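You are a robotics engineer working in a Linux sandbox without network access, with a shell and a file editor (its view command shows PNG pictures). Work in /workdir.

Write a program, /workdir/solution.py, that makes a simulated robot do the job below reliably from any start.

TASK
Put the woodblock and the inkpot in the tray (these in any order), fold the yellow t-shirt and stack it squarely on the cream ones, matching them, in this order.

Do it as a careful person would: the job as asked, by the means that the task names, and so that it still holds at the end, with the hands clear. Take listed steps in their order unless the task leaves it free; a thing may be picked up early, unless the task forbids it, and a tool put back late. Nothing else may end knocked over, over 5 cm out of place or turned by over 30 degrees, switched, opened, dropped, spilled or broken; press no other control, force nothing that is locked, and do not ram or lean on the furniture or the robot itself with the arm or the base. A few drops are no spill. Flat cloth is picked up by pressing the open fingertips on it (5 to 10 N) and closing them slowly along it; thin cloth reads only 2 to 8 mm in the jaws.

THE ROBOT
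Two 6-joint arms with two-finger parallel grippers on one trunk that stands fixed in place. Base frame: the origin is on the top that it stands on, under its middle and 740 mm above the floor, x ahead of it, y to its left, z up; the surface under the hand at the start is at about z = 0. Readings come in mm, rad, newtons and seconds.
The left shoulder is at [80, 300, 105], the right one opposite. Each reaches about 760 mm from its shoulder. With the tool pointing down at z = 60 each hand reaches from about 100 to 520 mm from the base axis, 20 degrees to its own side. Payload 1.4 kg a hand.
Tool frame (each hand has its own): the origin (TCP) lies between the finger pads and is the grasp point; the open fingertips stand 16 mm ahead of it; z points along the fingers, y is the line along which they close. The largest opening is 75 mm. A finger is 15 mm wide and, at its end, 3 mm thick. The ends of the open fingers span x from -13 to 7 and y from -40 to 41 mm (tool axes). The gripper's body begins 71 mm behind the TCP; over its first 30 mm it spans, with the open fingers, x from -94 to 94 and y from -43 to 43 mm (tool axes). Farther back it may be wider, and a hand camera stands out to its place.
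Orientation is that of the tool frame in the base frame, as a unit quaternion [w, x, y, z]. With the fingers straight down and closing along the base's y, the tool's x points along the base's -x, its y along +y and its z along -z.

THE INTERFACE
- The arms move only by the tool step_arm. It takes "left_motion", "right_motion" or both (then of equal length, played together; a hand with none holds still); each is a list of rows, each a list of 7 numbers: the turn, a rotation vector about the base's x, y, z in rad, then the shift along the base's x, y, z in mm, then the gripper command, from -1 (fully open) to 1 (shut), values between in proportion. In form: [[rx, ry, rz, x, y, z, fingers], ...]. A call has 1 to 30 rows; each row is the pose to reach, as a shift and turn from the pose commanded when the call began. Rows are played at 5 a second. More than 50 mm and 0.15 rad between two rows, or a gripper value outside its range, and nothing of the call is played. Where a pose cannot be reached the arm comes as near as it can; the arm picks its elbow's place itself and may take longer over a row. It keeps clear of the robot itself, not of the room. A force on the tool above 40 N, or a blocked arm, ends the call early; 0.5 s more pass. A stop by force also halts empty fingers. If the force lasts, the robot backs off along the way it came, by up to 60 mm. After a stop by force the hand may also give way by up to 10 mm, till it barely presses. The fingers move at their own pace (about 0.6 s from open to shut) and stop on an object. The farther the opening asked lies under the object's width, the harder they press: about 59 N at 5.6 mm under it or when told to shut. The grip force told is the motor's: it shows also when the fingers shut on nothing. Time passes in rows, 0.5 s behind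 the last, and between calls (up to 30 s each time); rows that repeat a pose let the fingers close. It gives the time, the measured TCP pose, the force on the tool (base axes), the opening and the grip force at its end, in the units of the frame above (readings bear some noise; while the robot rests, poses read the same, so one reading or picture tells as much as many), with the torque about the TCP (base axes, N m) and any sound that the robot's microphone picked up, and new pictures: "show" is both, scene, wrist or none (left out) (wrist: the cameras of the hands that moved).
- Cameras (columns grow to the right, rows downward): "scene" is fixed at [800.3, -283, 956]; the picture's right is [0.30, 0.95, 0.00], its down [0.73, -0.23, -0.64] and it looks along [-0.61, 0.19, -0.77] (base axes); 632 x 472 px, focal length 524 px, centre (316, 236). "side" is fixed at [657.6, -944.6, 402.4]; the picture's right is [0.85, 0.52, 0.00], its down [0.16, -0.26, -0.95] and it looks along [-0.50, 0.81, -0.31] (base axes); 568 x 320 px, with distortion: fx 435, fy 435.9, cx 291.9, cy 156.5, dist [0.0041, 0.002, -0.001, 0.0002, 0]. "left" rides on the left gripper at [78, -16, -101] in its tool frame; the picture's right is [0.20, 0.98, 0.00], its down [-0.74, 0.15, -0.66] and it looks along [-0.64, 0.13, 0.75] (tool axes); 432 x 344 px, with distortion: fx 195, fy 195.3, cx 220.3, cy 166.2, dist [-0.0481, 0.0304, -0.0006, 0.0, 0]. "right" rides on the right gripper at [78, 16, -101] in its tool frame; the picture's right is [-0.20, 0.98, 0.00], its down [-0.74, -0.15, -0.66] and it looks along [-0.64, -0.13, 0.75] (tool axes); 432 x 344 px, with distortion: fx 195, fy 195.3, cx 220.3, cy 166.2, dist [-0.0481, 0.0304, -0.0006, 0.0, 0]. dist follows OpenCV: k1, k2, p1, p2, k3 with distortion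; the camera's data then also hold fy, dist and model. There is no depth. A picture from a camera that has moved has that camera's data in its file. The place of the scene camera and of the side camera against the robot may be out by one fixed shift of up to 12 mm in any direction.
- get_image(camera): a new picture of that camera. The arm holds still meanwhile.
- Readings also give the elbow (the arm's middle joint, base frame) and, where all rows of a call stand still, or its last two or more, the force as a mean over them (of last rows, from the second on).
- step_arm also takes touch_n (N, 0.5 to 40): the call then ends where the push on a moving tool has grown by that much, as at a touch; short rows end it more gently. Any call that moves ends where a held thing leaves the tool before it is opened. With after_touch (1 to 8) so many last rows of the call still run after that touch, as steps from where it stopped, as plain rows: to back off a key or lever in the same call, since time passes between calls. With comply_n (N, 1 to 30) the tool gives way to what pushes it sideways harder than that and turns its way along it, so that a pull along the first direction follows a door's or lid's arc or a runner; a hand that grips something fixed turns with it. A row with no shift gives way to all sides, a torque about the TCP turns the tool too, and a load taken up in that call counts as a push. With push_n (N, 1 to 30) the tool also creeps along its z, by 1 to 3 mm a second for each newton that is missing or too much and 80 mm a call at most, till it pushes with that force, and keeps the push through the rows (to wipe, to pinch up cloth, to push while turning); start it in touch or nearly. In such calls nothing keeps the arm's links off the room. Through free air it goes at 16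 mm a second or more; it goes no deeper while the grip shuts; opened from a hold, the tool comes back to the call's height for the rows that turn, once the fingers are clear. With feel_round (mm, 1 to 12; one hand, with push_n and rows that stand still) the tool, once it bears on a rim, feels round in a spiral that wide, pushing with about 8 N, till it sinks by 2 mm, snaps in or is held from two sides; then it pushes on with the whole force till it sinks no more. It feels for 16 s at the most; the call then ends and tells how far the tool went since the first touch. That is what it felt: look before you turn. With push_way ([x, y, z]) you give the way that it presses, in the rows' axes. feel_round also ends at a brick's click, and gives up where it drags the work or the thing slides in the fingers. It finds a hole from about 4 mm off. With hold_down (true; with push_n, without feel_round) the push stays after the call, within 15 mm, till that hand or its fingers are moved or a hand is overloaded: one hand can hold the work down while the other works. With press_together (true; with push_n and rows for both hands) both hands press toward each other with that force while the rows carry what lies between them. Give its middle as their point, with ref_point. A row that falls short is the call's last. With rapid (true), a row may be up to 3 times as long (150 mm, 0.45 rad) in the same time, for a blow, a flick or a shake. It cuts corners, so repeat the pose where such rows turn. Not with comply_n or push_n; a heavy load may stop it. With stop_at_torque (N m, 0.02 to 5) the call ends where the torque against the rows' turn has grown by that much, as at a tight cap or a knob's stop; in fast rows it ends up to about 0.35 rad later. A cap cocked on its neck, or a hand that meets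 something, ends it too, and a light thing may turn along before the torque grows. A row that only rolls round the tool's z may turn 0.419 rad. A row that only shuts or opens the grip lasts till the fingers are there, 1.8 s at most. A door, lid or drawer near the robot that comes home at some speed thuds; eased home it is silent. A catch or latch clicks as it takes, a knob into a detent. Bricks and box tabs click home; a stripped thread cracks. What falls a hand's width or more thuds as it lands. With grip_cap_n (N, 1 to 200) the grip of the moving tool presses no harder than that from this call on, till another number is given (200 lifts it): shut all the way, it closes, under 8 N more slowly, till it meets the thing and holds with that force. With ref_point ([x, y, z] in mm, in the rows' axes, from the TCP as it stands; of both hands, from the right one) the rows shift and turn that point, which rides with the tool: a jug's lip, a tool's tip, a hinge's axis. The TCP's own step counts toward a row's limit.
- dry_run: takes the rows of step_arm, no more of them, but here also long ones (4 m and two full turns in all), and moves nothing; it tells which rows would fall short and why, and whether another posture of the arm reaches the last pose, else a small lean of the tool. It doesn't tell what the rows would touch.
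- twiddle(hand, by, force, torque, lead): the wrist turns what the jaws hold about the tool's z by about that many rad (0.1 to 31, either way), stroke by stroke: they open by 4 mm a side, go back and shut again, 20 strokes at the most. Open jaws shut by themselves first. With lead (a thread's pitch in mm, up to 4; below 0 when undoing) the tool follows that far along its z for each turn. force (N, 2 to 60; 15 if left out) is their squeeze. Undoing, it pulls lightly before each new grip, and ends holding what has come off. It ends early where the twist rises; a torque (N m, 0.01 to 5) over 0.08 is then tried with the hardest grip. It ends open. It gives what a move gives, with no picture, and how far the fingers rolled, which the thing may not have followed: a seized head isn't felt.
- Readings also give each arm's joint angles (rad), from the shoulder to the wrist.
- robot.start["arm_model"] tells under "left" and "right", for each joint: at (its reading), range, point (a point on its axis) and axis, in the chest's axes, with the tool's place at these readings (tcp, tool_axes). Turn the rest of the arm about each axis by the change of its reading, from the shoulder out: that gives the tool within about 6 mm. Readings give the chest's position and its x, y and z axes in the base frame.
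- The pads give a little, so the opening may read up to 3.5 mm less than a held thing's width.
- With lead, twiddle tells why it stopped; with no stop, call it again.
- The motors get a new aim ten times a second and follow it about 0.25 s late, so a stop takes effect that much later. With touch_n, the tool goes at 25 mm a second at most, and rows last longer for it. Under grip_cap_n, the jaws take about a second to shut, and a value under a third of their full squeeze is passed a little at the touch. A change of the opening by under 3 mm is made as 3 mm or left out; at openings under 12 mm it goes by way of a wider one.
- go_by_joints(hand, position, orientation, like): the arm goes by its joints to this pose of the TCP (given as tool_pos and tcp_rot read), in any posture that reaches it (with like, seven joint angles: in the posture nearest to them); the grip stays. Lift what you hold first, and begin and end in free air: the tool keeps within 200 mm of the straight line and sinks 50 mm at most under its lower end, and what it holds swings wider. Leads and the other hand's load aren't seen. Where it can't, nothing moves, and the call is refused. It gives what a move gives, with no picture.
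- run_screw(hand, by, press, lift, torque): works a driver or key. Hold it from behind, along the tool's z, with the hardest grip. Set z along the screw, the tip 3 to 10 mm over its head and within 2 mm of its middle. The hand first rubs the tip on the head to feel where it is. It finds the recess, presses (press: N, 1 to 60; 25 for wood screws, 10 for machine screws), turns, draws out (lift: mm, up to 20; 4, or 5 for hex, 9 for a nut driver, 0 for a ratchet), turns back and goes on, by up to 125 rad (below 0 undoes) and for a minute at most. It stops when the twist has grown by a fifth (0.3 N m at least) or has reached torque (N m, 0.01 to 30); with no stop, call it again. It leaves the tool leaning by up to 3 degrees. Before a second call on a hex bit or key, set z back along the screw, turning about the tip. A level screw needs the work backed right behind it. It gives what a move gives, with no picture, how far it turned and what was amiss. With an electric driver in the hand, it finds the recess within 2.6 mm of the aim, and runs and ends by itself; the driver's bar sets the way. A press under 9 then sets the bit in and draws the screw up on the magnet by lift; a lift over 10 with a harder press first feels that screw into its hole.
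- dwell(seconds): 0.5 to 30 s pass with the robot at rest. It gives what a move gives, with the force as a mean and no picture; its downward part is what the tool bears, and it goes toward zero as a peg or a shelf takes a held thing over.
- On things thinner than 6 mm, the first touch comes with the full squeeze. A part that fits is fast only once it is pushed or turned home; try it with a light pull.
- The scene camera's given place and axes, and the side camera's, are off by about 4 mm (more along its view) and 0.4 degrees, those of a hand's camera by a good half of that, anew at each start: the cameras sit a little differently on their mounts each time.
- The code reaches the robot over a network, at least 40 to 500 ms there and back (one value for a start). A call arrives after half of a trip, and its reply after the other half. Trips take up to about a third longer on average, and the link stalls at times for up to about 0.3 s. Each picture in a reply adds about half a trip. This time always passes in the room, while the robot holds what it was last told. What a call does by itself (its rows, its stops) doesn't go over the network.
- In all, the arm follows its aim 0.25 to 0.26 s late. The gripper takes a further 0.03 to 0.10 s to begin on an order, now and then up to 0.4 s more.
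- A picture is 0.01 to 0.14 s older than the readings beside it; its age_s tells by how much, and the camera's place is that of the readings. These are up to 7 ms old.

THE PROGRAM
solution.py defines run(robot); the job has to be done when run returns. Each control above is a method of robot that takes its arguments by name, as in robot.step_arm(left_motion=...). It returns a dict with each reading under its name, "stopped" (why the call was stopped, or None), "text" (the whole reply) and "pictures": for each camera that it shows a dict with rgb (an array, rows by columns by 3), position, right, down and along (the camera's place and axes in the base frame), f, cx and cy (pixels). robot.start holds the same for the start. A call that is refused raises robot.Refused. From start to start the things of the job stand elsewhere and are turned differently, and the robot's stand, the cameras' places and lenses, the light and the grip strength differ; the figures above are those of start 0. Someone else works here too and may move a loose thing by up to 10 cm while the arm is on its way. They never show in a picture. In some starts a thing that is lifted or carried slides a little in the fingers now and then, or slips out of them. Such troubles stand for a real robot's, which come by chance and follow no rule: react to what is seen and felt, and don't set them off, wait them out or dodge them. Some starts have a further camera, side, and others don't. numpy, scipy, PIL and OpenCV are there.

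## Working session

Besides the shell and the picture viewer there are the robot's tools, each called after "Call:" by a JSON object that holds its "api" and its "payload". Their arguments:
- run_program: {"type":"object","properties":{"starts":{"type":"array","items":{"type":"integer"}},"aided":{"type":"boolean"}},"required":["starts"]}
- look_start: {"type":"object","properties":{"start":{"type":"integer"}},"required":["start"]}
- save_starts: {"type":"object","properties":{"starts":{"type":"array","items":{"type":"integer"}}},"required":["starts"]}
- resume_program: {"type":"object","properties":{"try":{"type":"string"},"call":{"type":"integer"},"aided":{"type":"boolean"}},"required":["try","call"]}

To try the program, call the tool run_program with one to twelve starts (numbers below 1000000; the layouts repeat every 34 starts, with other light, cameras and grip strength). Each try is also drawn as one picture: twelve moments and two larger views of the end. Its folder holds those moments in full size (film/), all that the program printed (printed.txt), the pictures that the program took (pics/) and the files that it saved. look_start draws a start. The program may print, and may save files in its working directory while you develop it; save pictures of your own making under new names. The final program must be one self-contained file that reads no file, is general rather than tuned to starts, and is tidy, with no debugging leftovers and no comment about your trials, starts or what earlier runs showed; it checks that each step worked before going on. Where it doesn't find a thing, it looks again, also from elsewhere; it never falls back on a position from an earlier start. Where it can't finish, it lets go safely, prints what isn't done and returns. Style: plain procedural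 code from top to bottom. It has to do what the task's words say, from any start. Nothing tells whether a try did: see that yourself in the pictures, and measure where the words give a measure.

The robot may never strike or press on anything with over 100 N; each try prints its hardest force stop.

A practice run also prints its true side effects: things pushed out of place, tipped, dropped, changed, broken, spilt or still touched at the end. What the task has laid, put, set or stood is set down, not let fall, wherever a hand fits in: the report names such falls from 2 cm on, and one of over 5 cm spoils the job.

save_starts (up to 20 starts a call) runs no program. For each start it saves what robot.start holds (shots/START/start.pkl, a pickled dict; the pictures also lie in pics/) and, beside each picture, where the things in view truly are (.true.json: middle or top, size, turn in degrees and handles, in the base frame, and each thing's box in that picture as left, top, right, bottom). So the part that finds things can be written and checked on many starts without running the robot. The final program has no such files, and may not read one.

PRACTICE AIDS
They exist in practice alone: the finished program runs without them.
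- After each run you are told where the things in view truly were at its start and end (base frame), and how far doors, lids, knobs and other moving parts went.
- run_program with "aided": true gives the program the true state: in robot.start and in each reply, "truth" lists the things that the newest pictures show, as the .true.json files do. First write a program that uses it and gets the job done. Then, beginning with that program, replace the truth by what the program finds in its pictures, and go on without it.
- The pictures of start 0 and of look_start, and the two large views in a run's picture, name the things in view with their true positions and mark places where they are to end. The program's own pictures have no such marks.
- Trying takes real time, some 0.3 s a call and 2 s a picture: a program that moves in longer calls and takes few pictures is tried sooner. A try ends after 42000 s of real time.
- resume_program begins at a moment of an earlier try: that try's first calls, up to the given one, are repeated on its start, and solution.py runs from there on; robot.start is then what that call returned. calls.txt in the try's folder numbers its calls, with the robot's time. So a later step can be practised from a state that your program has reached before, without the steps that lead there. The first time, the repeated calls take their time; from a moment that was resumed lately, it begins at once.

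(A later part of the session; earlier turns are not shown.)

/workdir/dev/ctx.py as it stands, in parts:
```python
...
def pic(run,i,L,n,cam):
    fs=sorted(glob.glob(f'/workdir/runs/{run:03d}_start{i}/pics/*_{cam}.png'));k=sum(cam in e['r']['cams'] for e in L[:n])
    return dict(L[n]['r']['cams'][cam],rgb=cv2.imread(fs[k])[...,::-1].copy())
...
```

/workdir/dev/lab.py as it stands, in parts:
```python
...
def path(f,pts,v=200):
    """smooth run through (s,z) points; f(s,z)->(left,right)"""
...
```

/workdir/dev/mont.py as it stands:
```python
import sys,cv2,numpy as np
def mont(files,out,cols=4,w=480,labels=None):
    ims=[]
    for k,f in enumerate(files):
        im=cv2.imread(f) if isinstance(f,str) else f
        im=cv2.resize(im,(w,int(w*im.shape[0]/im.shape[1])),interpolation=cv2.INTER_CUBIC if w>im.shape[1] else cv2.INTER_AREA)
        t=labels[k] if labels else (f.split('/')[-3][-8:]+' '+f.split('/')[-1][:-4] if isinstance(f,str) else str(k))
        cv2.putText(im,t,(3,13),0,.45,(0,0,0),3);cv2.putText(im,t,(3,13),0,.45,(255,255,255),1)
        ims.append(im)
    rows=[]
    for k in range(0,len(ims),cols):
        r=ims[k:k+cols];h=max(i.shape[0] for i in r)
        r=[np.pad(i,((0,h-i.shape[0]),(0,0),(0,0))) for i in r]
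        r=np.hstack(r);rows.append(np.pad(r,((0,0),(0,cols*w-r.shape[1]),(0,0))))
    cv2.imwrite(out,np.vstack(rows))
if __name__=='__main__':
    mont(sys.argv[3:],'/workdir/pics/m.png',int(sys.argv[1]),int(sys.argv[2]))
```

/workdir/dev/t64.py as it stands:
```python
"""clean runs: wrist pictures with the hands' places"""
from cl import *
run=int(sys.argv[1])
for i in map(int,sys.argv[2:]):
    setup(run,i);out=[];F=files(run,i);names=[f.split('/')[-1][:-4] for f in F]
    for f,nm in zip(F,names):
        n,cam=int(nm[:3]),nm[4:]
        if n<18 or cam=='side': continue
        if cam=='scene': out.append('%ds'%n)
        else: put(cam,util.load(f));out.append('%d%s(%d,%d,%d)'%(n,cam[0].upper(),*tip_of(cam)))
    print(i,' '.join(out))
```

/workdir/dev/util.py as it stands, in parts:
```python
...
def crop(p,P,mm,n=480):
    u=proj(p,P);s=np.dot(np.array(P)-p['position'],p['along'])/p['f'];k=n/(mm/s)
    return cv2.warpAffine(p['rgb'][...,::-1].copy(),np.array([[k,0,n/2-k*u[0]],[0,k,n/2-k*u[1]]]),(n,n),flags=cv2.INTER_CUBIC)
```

```bash
cd /workdir; cp dev/clean025.py solution.py; cd dev; cat ends.txt | head -3; cat t62.py t63.py; cat notes.py; cat > t74.py <<'E'
import sys;sys.path.insert(0,'/workdir/dev')
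from ctx import *
np.set_printoptions(precision=0,suppress=True,linewidth=220,legacy='1.25')
run=int(sys.argv[1])
for d in sorted(glob.glob('/workdir/runs/%03d_start*'%run)):
    i=int(d.split('start')[-1]);L=util.log(run,i);print(i,i%34,'cam',np.array(L[0]['r']['cams']['scene']['position']))
    for k in 'sight held short lengths aim sags outline'.split():
        X=[x[1:3] if k in('sight',) else x[1:2] if k=='lengths' else x[1:] for e in L for x in e.get('notes',[]) if x[0]==k]
        f=lambda v:{a[0]:round(float(b),1) for a,b in v.items()} if isinstance(v,dict) else v if isinstance(v,str) else np.round(v)
        print('    ',k,*[' '.join(str(f(v)) for v in x)+';' for x in X],end='\n' if k in('held','outline') else '')
E
python3 t74.py 25
```

```text
{375:(435,248,-11),376:(402,40,0),377:(432,-13,-10),378:(414,34,-3),379:(408,83,-8),380:(362,-27,-12),381:(395,32,0),382:(452,321,-2),383:(339,77,6),384:(423,362,-2),385:(414,128,9),
}
"""end views of clean runs: last scene picture from above in the pile's frame, and the film's last frame"""
from cl import *
run=int(sys.argv[1]);ims=[];labs=[]
END=eval(open('/workdir/dev/ends.txt').read())
for i in map(int,sys.argv[2:]):
    P=np.array(END[i],float);f=files(run,i,'scene')[-1];c=util.load(f)
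    ims.append(util.crop(c,np.array([*P[:2],50]),400,420));labs.append('%d cam %s'%(i,c['position'].round().astype(int).tolist()))
    s=np.arange(-170,170,0.8);G=np.stack(np.meshgrid(-s,-s,indexing='ij'),-1);G=P[:2]+G[...,:1]*unit(P[2])+G[...,1:]*unit(P[2]+90)
    im=from_above(c,c['rgb'][...,::-1],60,G).astype(np.uint8)
    q=lambda a,b:(int((170-b)/0.8),int((170-a)/0.8))
    cv2.rectangle(im,q(114,94),q(-114,-94),(255,0,0),1);ims.append(im);labs.append('top')
mont(ims,'/workdir/pics/m.png',4,400,labs)
"""all pictures of a clean run from number n on: scene ones cropped round a point"""
from cl import *
run,i,n0,n1=map(int,sys.argv[1:5]);P=np.array(eval(sys.argv[5]),float);mm=float(sys.argv[6]);ims=[];labs=[]
for f in files(run,i):
    n=int(f.split('/')[-1][:3])
    if n0<=n<=n1:
        c=util.load(f);cam=f.split('_')[-1][:-4]
        ims.append(util.crop(c,P,mm,400)[40:360] if cam=='scene' else c['rgb'][...,::-1].copy());labs.append(f.split('/')[-1][:-4])
mont(ims,'/workdir/pics/m.png',4,400,labs)
"""notes.py run kinds ids"""
import sys;sys.path.insert(0,'/workdir/dev')
from ctx import *
np.set_printoptions(precision=0,suppress=True,linewidth=200,legacy='1.25')
def f(x):
    if isinstance(x,dict): return ' '.join(k[0]+'%.1f'%v for k,v in x.items())
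    if isinstance(x,(float,np.floating)): return '%.1f'%x
    if isinstance(x,(list,tuple,np.ndarray)): return '['+' '.join(f(v) if isinstance(v,(list,tuple)) else '%.0f'%v for v in x)+']'
    return str(x)
for i in map(int,sys.argv[3:]):
    L=util.log(int(sys.argv[1]),i);print(i,f(pose(util.things(i)['cream1'])),' | '.join(n[0]+' '+' '.join(map(f,n[1:])) for e in L for n in e.get('notes',[]) if n[0] in sys.argv[2].split()))
374 0 cam [-48. 648. 785.]
     sight left [-39.  37.]; right [-44.  50.];     held {'r': 2.6}; {'l': 2.9, 'r': 2.2}; {'l': 7.0}; {'r': 3.2}; {'r': 3.5}; {'r': 6.1};
     short [0 0 0];     lengths [238. 238. 240.];     aim left [211.  90.] [220.  90.]; right [ 79. 102.] [ 76. 102.];     sags {'l': 6.1, 'r': 9.7};     outline [-112.  -85.] [132. 120.] 86.0;
379 5 cam [ 863. -557.  625.]
     sight left [-24.  22.]; right [-14.  16.];     held {'r': 2.4}; {'l': 2.4, 'r': 2.2}; {'l': 3.3}; {'r': 5.1};
     short [19 15 16];     lengths [210. 212. 212.];     aim left [185.  90.] [185.  90.]; right [79. 84.] [76. 84.];     sags {'l': -0.6, 'r': 1.8};     outline [-104.  -94.] [99. 80.] 95.0;
384 10 cam [ 741. -245.  994.]
     sight left [-10.  -8.];     held {'r': 2.8}; {'l': 2.2, 'r': 2.2}; {'l': 7.0}; {'r': 4.5};
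     short [0 0 0];     lengths [236. 236. 234.];     aim left [208.  90.] [207.  90.]; right [79. 90.] [64. 90.];     sags {'l': -5.1, 'r': 6.3};     outline [-114.  -89.] [126.  86.] 98.0;
386 12 cam [ -86. -722.  859.]
     sight left [  5. -11.]; right [-4. -5.];     held {'r': 2.7}; {'l': 2.0, 'r': 2.4}; {'l': 3.0}; {'r': 7.0};
     short [0 0 0];     lengths [236. 238. 238.];     aim left [210.  90.] [225.  90.]; right [79. 95.] [84. 95.];     sags {'l': 7.0, 'r': -1.6};     outline [-110.  -87.] [120. 101.] 88.0;
387 13 cam [-44. 724. 664.]
     sight left [ -7. -13.]; right [-11.   9.];     held {'r': 2.3}; {'l': 3.2, 'r': 2.3}; {'l': 4.3}; {'r': 4.9};
     short [0 0 0];     lengths [238. 240. 238.];     aim left [211.  90.] [212.  90.]; right [ 79. 110.] [ 61. 110.];     sags {'l': 3.5, 'r': 30.4};     outline [-113. -102.] [143. 108.] 84.0;
388 14 cam [ -85. -572.  970.]
     sight left [-1. 13.]; right [7. 1.];     held {'r': 3.5}; {'l': 2.9, 'r': 2.6}; {'l': 5.9}; {'r': 4.3};
     short [0 0 0];     lengths [234. 234. 236.];     aim left [207.  90.] [212.  90.]; right [79. 79.] [74. 79.];     sags {'l': -1.2, 'r': -0.7};     outline [-125.  -90.] [127.  83.] 92.0;
389 15 cam [ 698. -586.  801.]
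     sight left [-11.  16.]; right [-9. 16.];     held {'r': 2.9}; {'l': 2.0, 'r': 2.0}; {'l': 8.9}; {'r': 7.4};
     short [13 14 20];     lengths [216. 212. 208.];     aim left [187.  90.] [194.  90.]; right [79. 90.] [79. 90.];     sags {'l': -4.5, 'r': 8.6};     outline [-120.  -93.] [103.  98.] 93.0;
390 16 cam [ 654. -616.  927.]
     sight left [-17.  21.]; right [-13.  18.];     held {'r': 2.6}; {'l': 2.3, 'r': 2.3}; {'l': 3.7}; {'r': 8.2};
     short [1 0 4];     lengths [230. 230. 226.];     aim left [202.  90.] [214.  90.]; right [79. 87.] [82. 87.];     sags {'l': -7.2, 'r': 5.0};     outline [-109.  -98.] [103.  97.] 95.0;
391 17 cam [ 815. -489.  771.]
     sight left [-5. 15.]; right [-2.  6.];     held {'r': 5.1}; {'l': 2.6, 'r': 2.3}; {'l': 4.2}; {'r': 7.4};
     short [10  5  2];     lengths [220. 226. 228.];     aim left [200.  90.] [212.  90.]; right [79. 81.] [68. 81.];     sags {'l': -4.7, 'r': 0.1};     outline [-108.  -99.] [109.  89.] 92.0;
392 18 cam [ -78. -734.  799.]
     sight left [ 0. 13.]; right [8. 4.];     held {'r': 2.7}; {'l': 2.7, 'r': 2.3}; {'l': 4.3}; {'r': 6.2};
     short [0 0 0];     lengths [222. 226. 226.];     aim left [199.  90.] [200.  90.]; right [79. 82.] [60. 82.];     sags {'l': 2.0, 'r': 1.3};     outline [-120.  -80.] [112.  90.] 96.0;
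393 19 cam [ 364. -861. 1153.]
     sight left [-1. -8.]; right [ 1. 17.];     held {'r': 2.4}; {'l': 1.8, 'r': 2.2}; {'l': 7.9}; {'r': 6.8};
     short [ 3  5 14];     lengths [226. 222. 216.];     aim left [196.  90.] [201.  90.]; right [ 79. 112.] [ 60. 112.];     sags {'l': -1.9, 'r': 30.5};     outline [-106. -104.] [114. 100.] 90.0;
394 20 cam [ 764. -367.  918.]
     sight left [-11.   2.]; right [-7. -4.];     held {'r': 3.9}; {'l': 2.4, 'r': 0.0}; {'r': 2.1}; {'l': 7.0}; {'r': 4.5};
     short [0 0 0];     lengths [242. 238. 236.];     aim left [210.  90.] [218.  90.]; right [79. 85.] [84. 85.];     sags {'l': 0.8, 'r': -10.3};     outline [-108.  -98.] [110.  88.] 94.0;
```

```bash
cd /workdir/dev; python3 - <<'E'
E=eval(open('ends.txt').read())
E.update({374:(360,42,-3),379:(409,83,-6),384:(425,372,-1),386:(366,27,1),387:(382,62,-1),388:(369,33,-13),389:(388,93,13),390:(371,-19,-6),391:(353,-2,1),392:(374,79,9),393:(407,203,-2),394:(365,-21,-2)})
open('ends.txt','w').write(repr(E))
E
python3 t62.py 25 374 379 384 386 387 388; cp ../pics/m.png ../pics/m1.png; python3 t62.py 25 389 390 391 392 393 394; ls ../runs/025_start387 ../runs/025_start387/film
```

```text
../runs/025_start387:
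calls.txt
film
film.png
log.pkl
pics
printed.txt
solution.py

../runs/025_start387/film:
00_0s.png
01_10s.png
02_28s.png
03_36s.png
04_42s.png
05_51s.png
06_69s.png
07_87s.png
08_103s.png
09_118s.png
10_143s.png
11_150s.png
```

View /workdir/pics/m1.png

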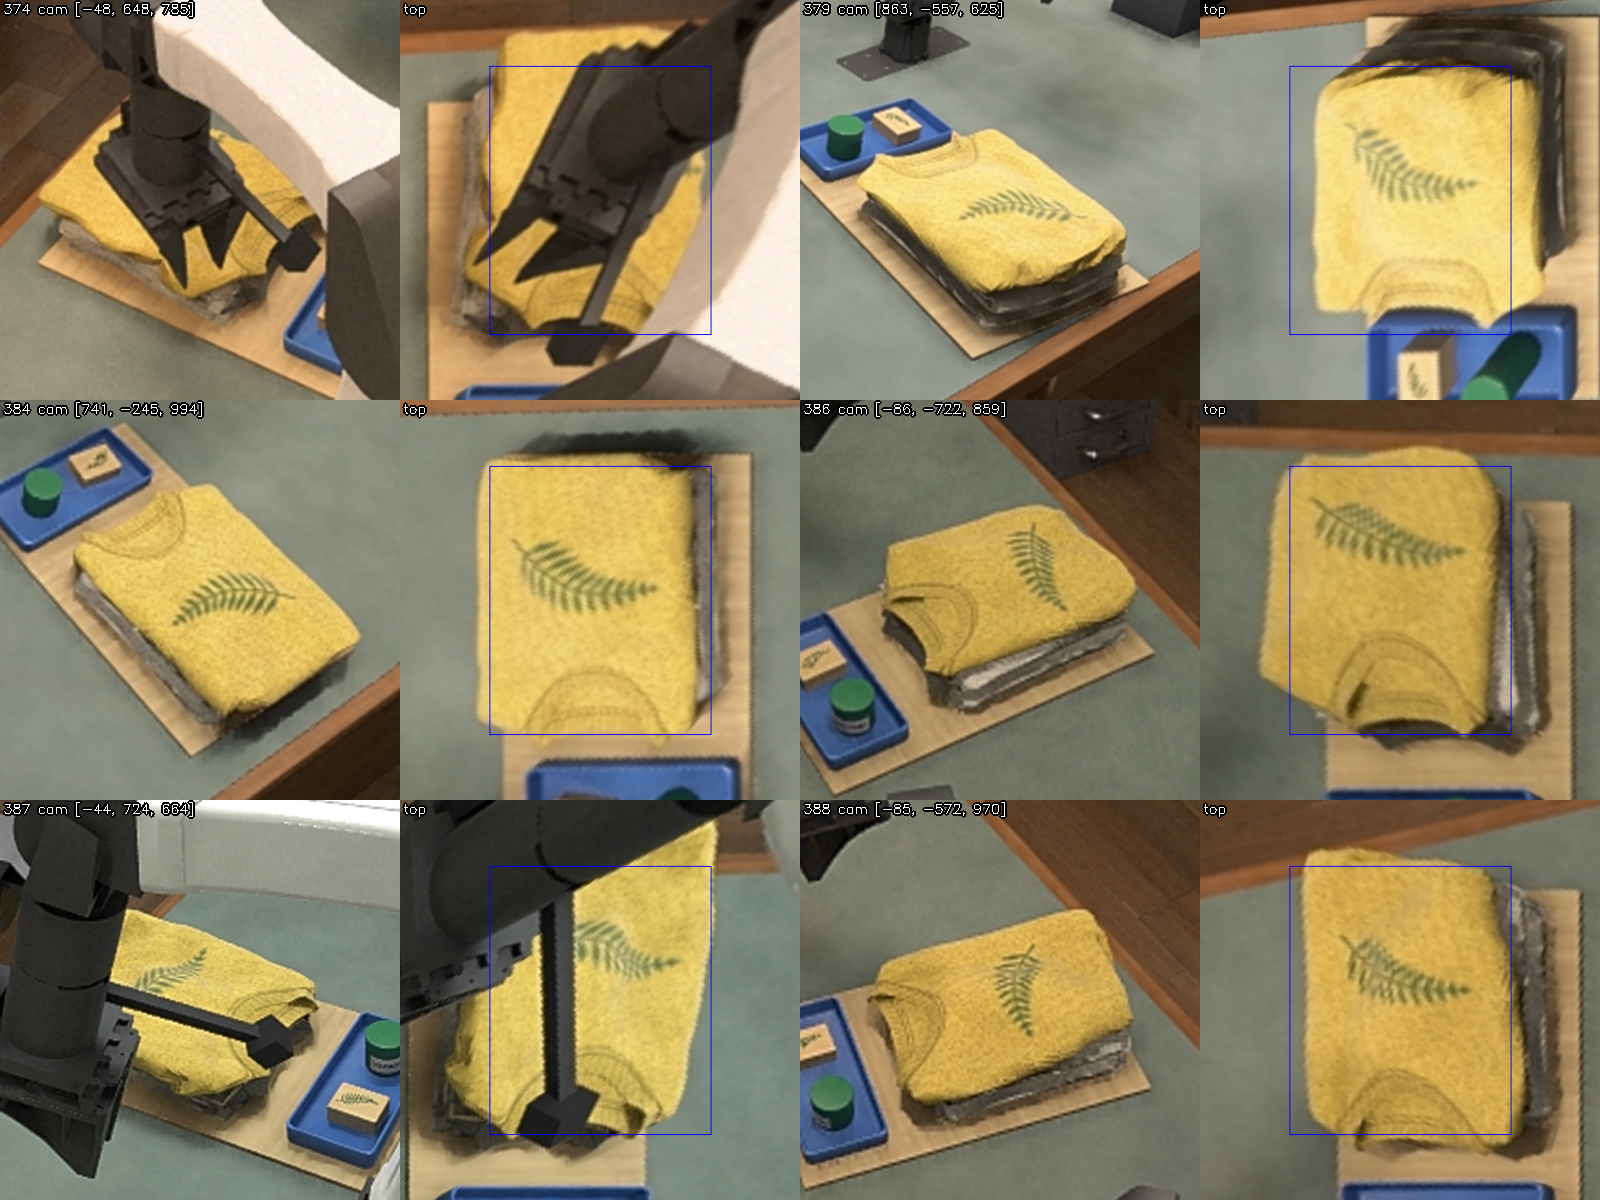

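View /workdir/pics/m.png

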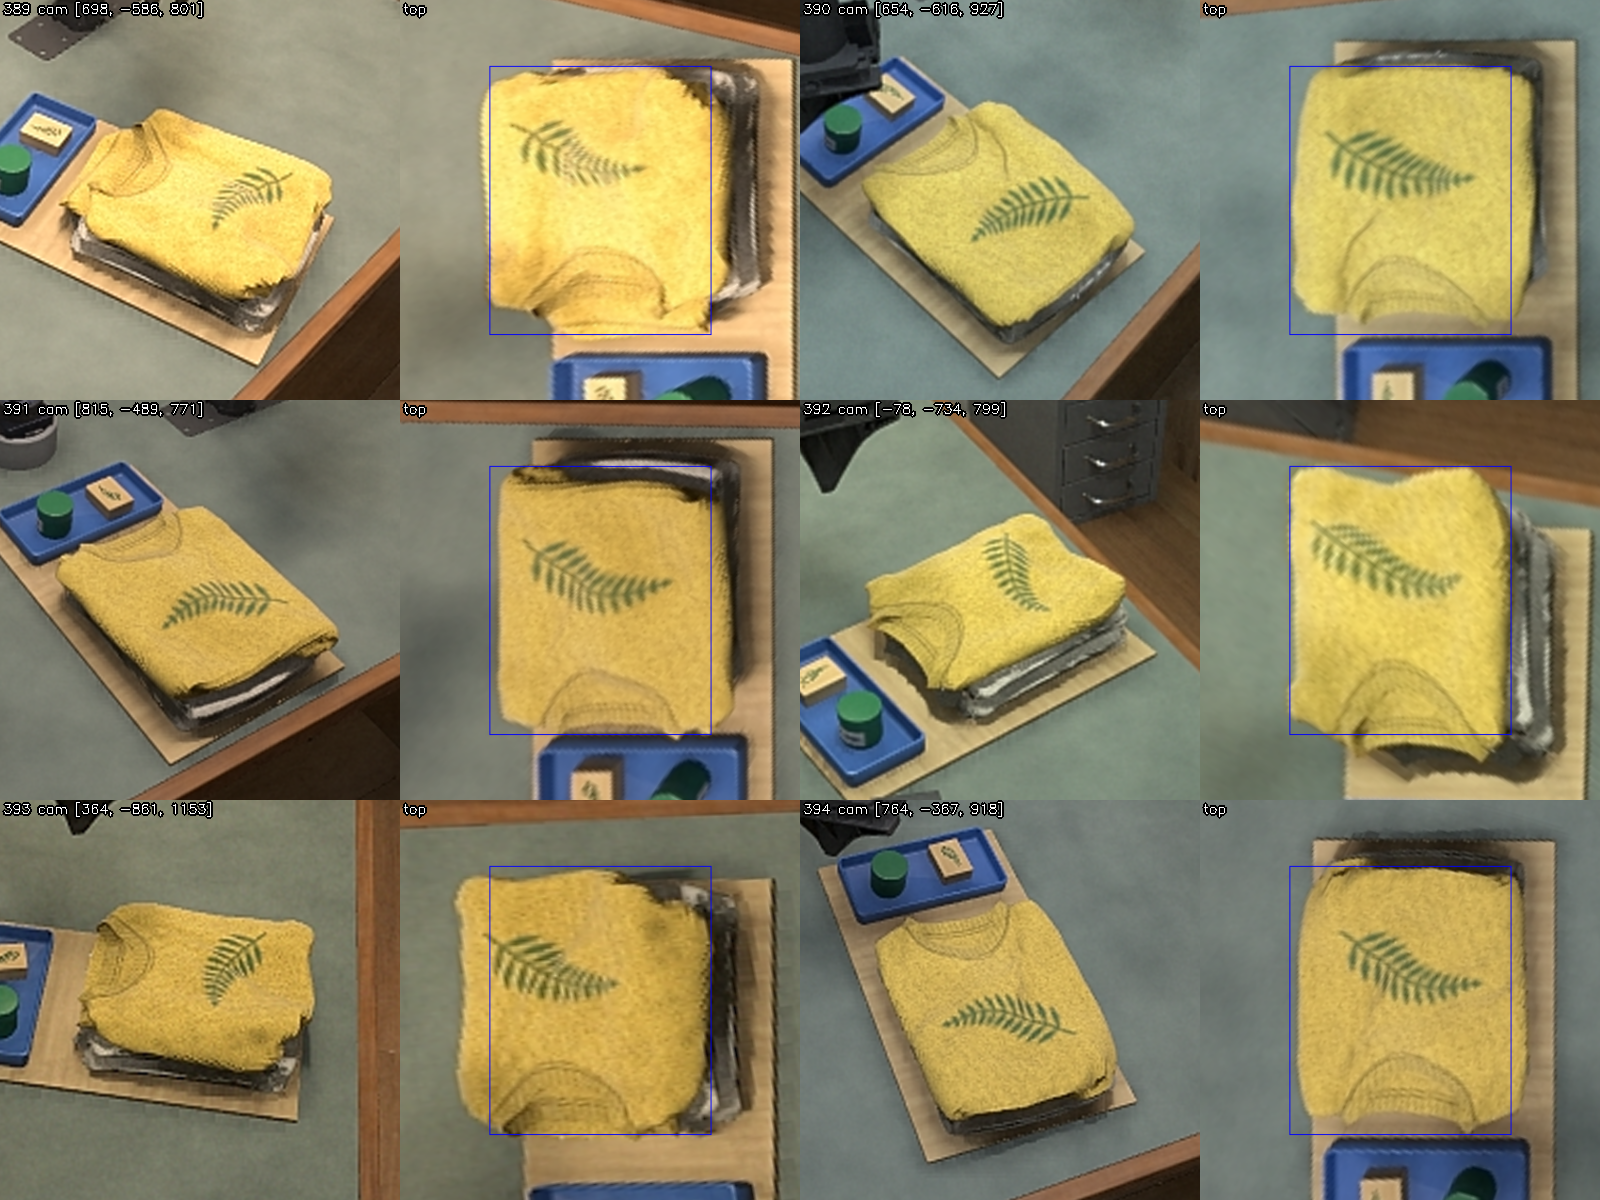

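View /workdir/runs/025_start387/film.png

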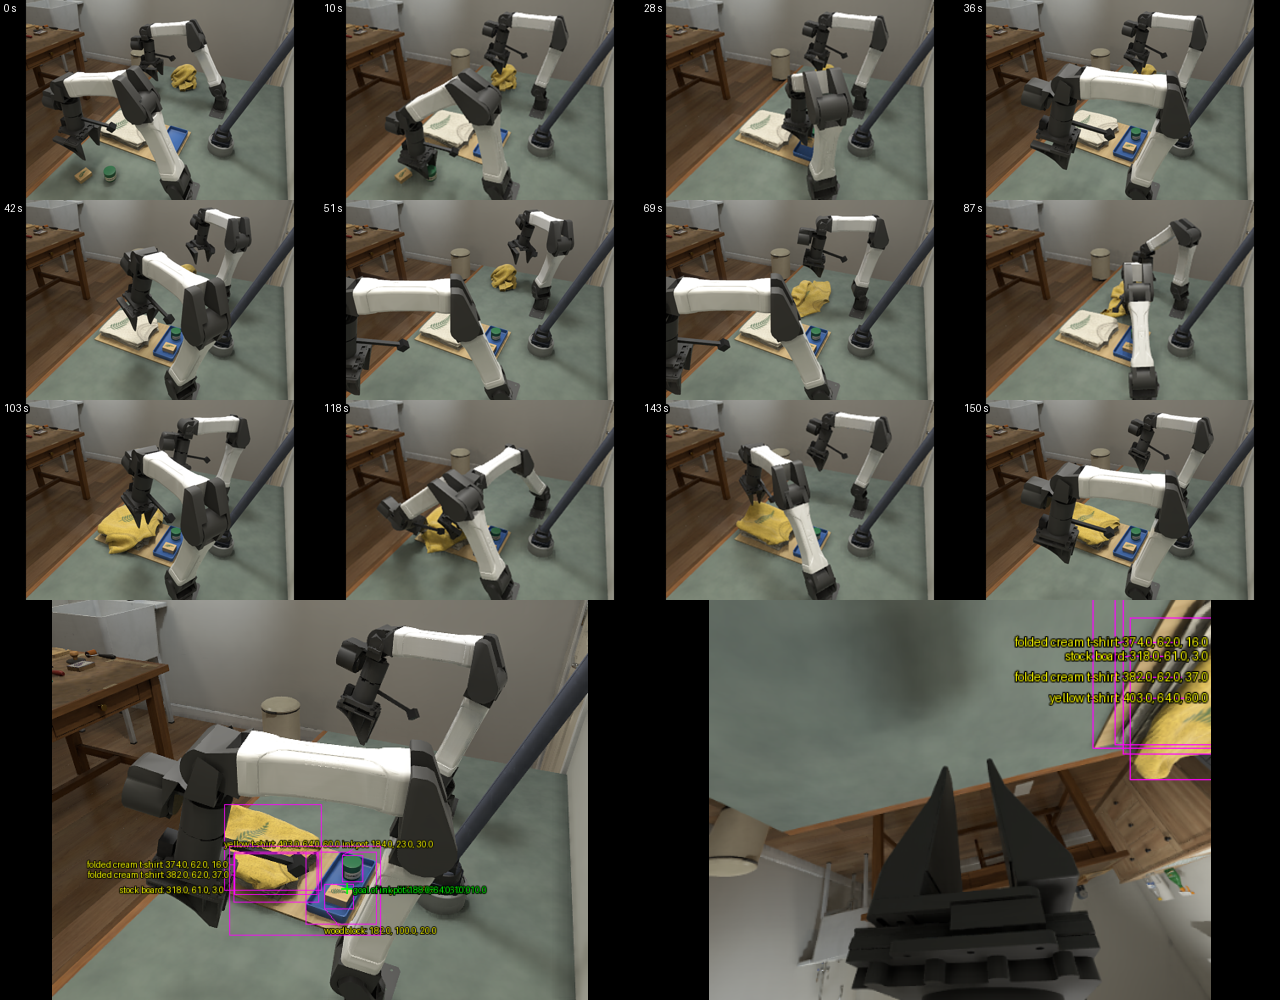

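View /workdir/runs/025_start374/film.png

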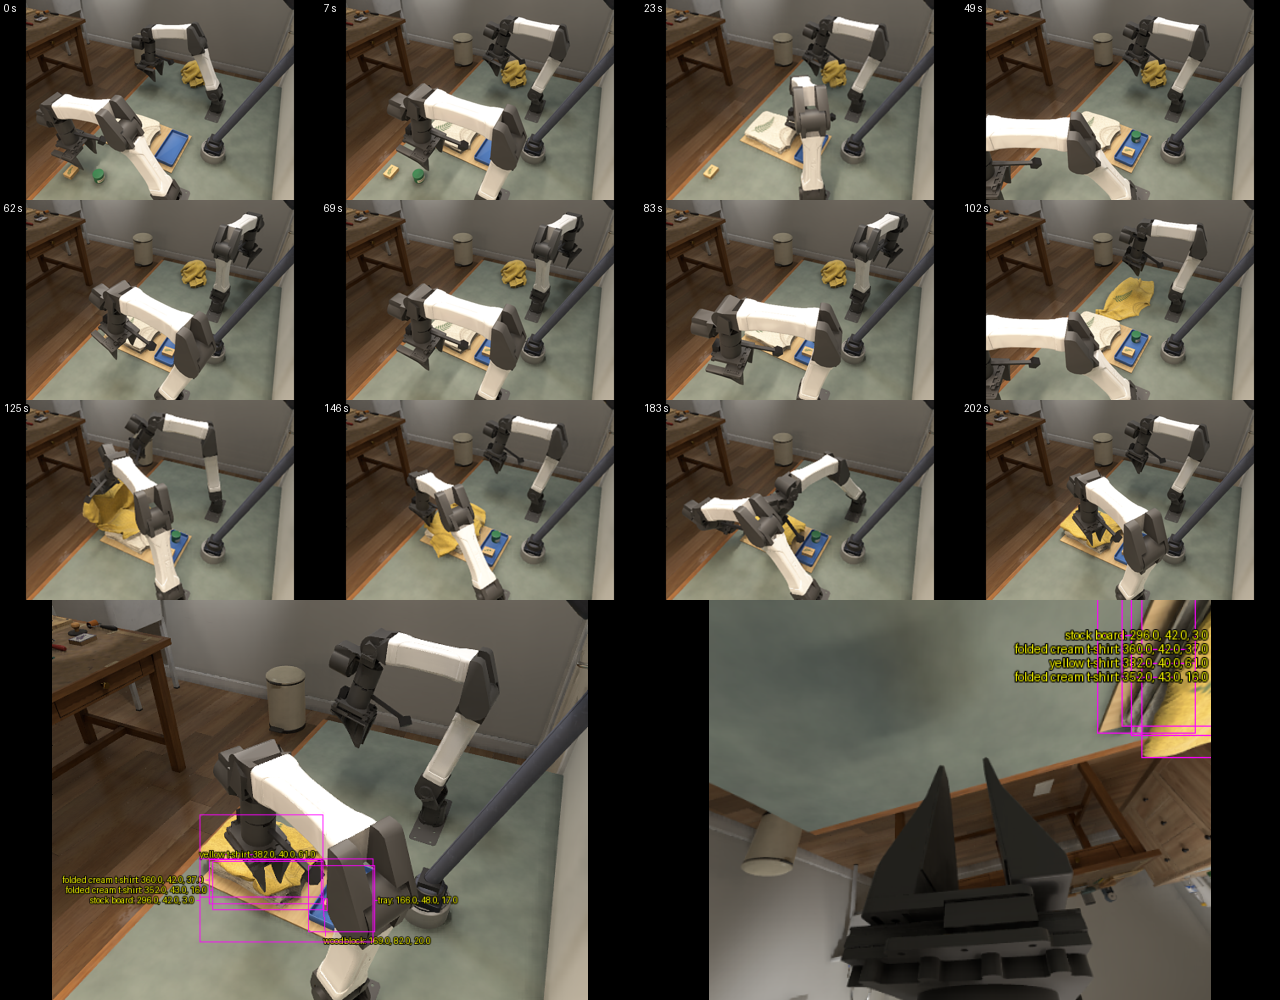

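```bash
cd /workdir/dev; python3 t64.py 25 387 374 2>&1 | cut -c1-600 | tail -8; python3 - <<'E'
import sys;sys.path.insert(0,'/workdir/dev')
from ctx import *
ims=[];labs=[]
for i,P in((387,[382,62,55]),(374,[360,42,55])):
    L=util.log(25,i)
    for n,e in enumerate(L):
        if e['tag'].startswith(('flaws','halved_length')) and 'scene' in e['r']['cams']: ims.append(util.crop(pic(25,i,L,n,'scene'),P,420,400));labs.append('%d %s'%(i,e['tag']))
        if e['tag'].startswith(('take_side.hover','pat')):
            for c in e['r']['cams']: ims.append(pic(25,i,L,n,c)['rgb'][...,::-1].copy());labs.append('%d %s %s'%(i,e['tag'],c))
mont(ims,'/workdir/pics/m.png',5,330,labs)
E
```

```text
387 18L(183,101,58) 21s 22s 23s 24s 25s 26s 27L(459,148,65) 28L(295,439,168) 28R(323,146,66) 30s 31s 32R(293,-389,37) 39s 40s 41L(285,-122,30) 41R(259,-355,37) 51s 53s 54s 55L(461,113,82) 55R(288,-298,168) 60L(465,112,57) 60R(330,139,129) 61L(465,111,58) 61R(334,133,78) 73L(325,134,116) 73R(289,-301,171) 77s 78s
374 19L(481,334,11) 21L(153,53,58) 24L(160,61,60) 26s 27s 28s 29s 30L(295,100,228) 31L(214,36,230) 32s 33s 34s 35s 36s 37s 38s 39s 40L(287,109,234) 41L(480,64,58) 42L(296,354,175) 42R(337,68,61) 44s 45s 46R(245,-435,32) 53s 54s 55L(276,-113,34) 55R(225,-339,36) 65s 67s 68s 69L(447,77,77) 69R(288,-298,169) 73L(460,70,59) 73R(325,91,86) 94L(317,101,120) 94R(288,-304,165) 98s 99s
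```

View /workdir/pics/m.png

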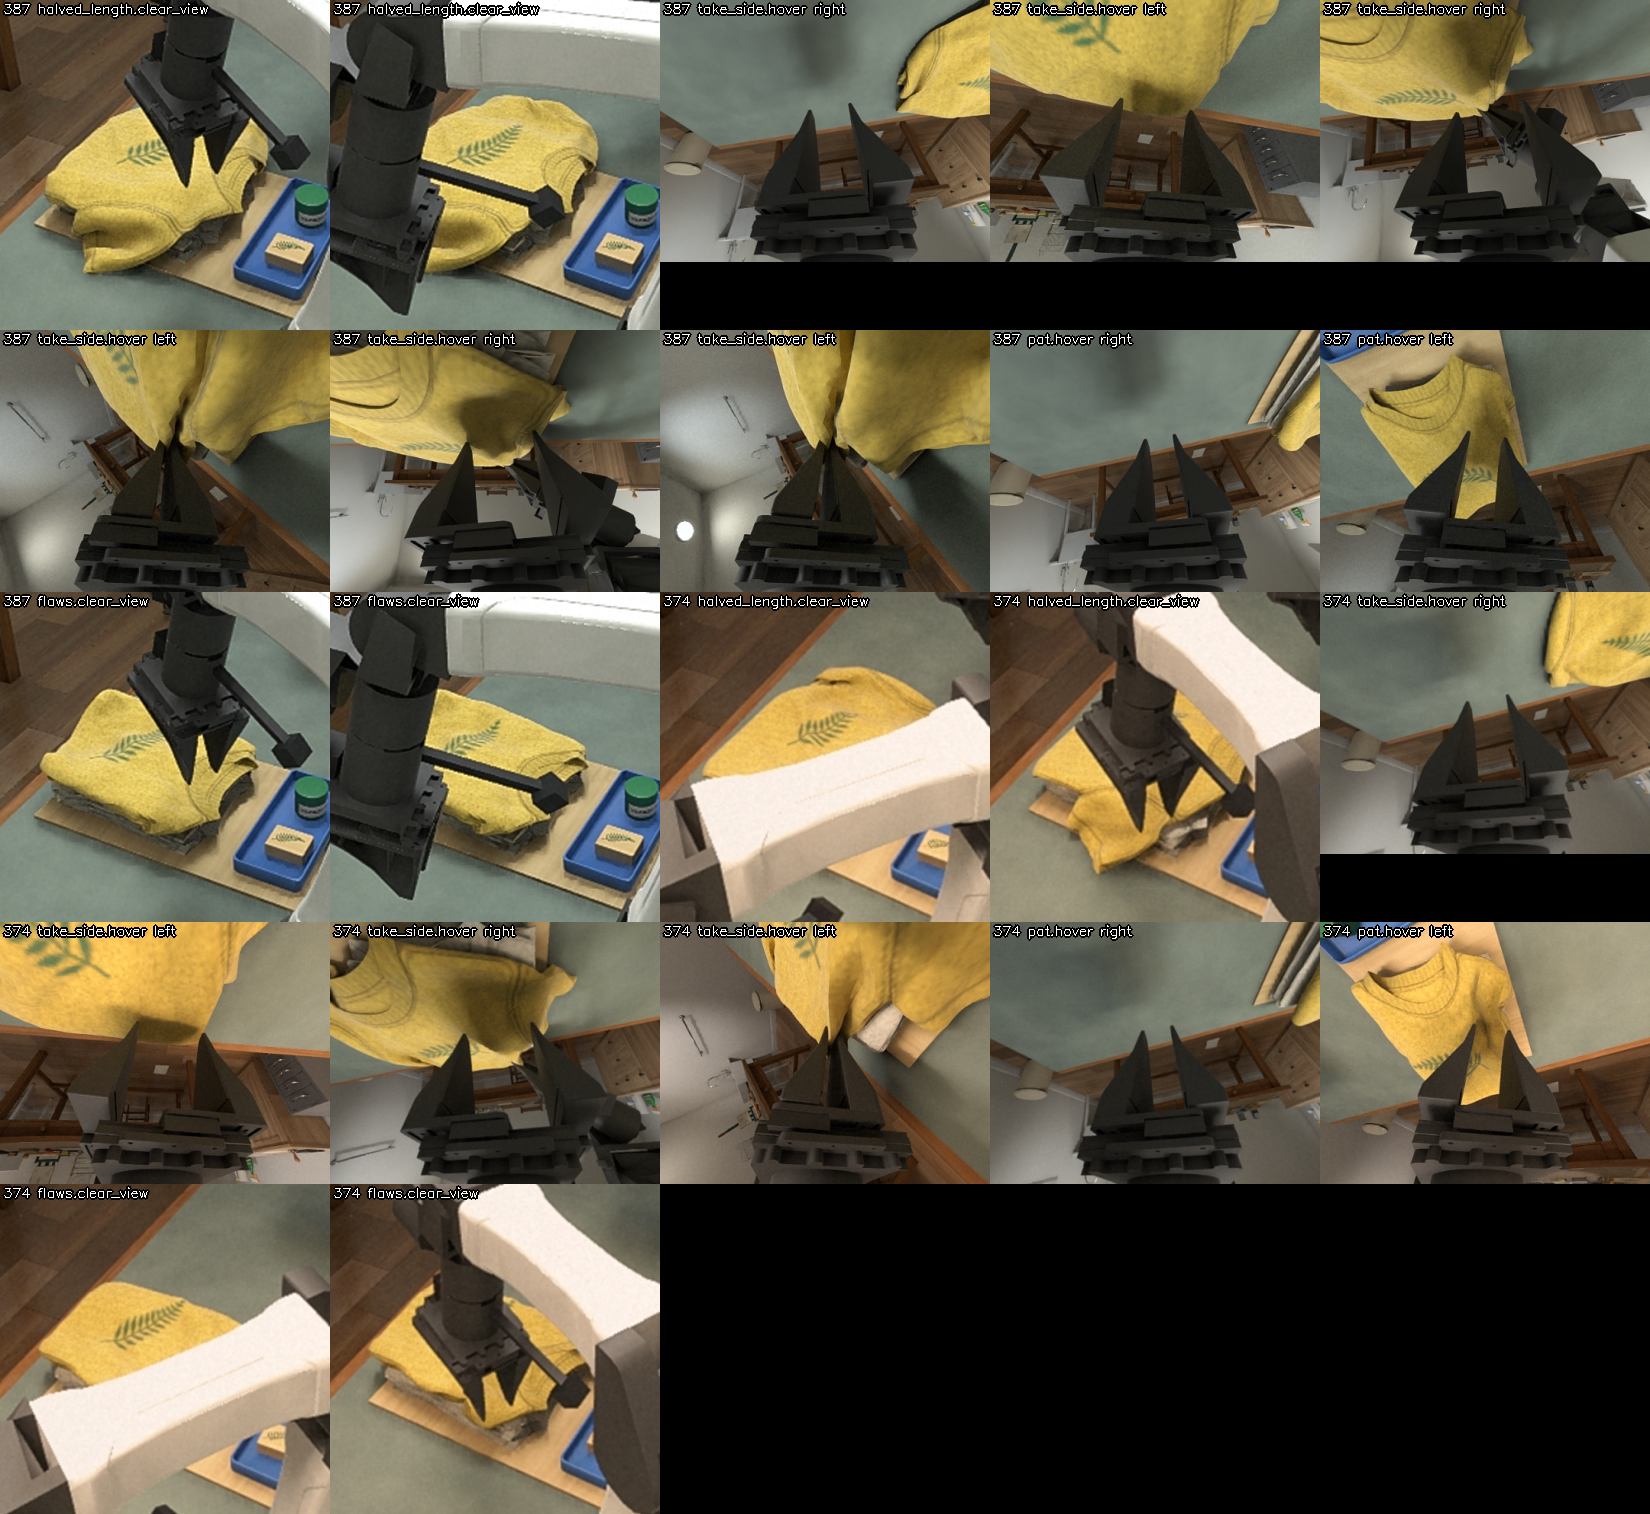

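```bash
cd /workdir; ls; wc -l solution.py
```

```text
dev
pics
runs
shots
solution.py
src
start0
truths.txt
1266 solution.py
```

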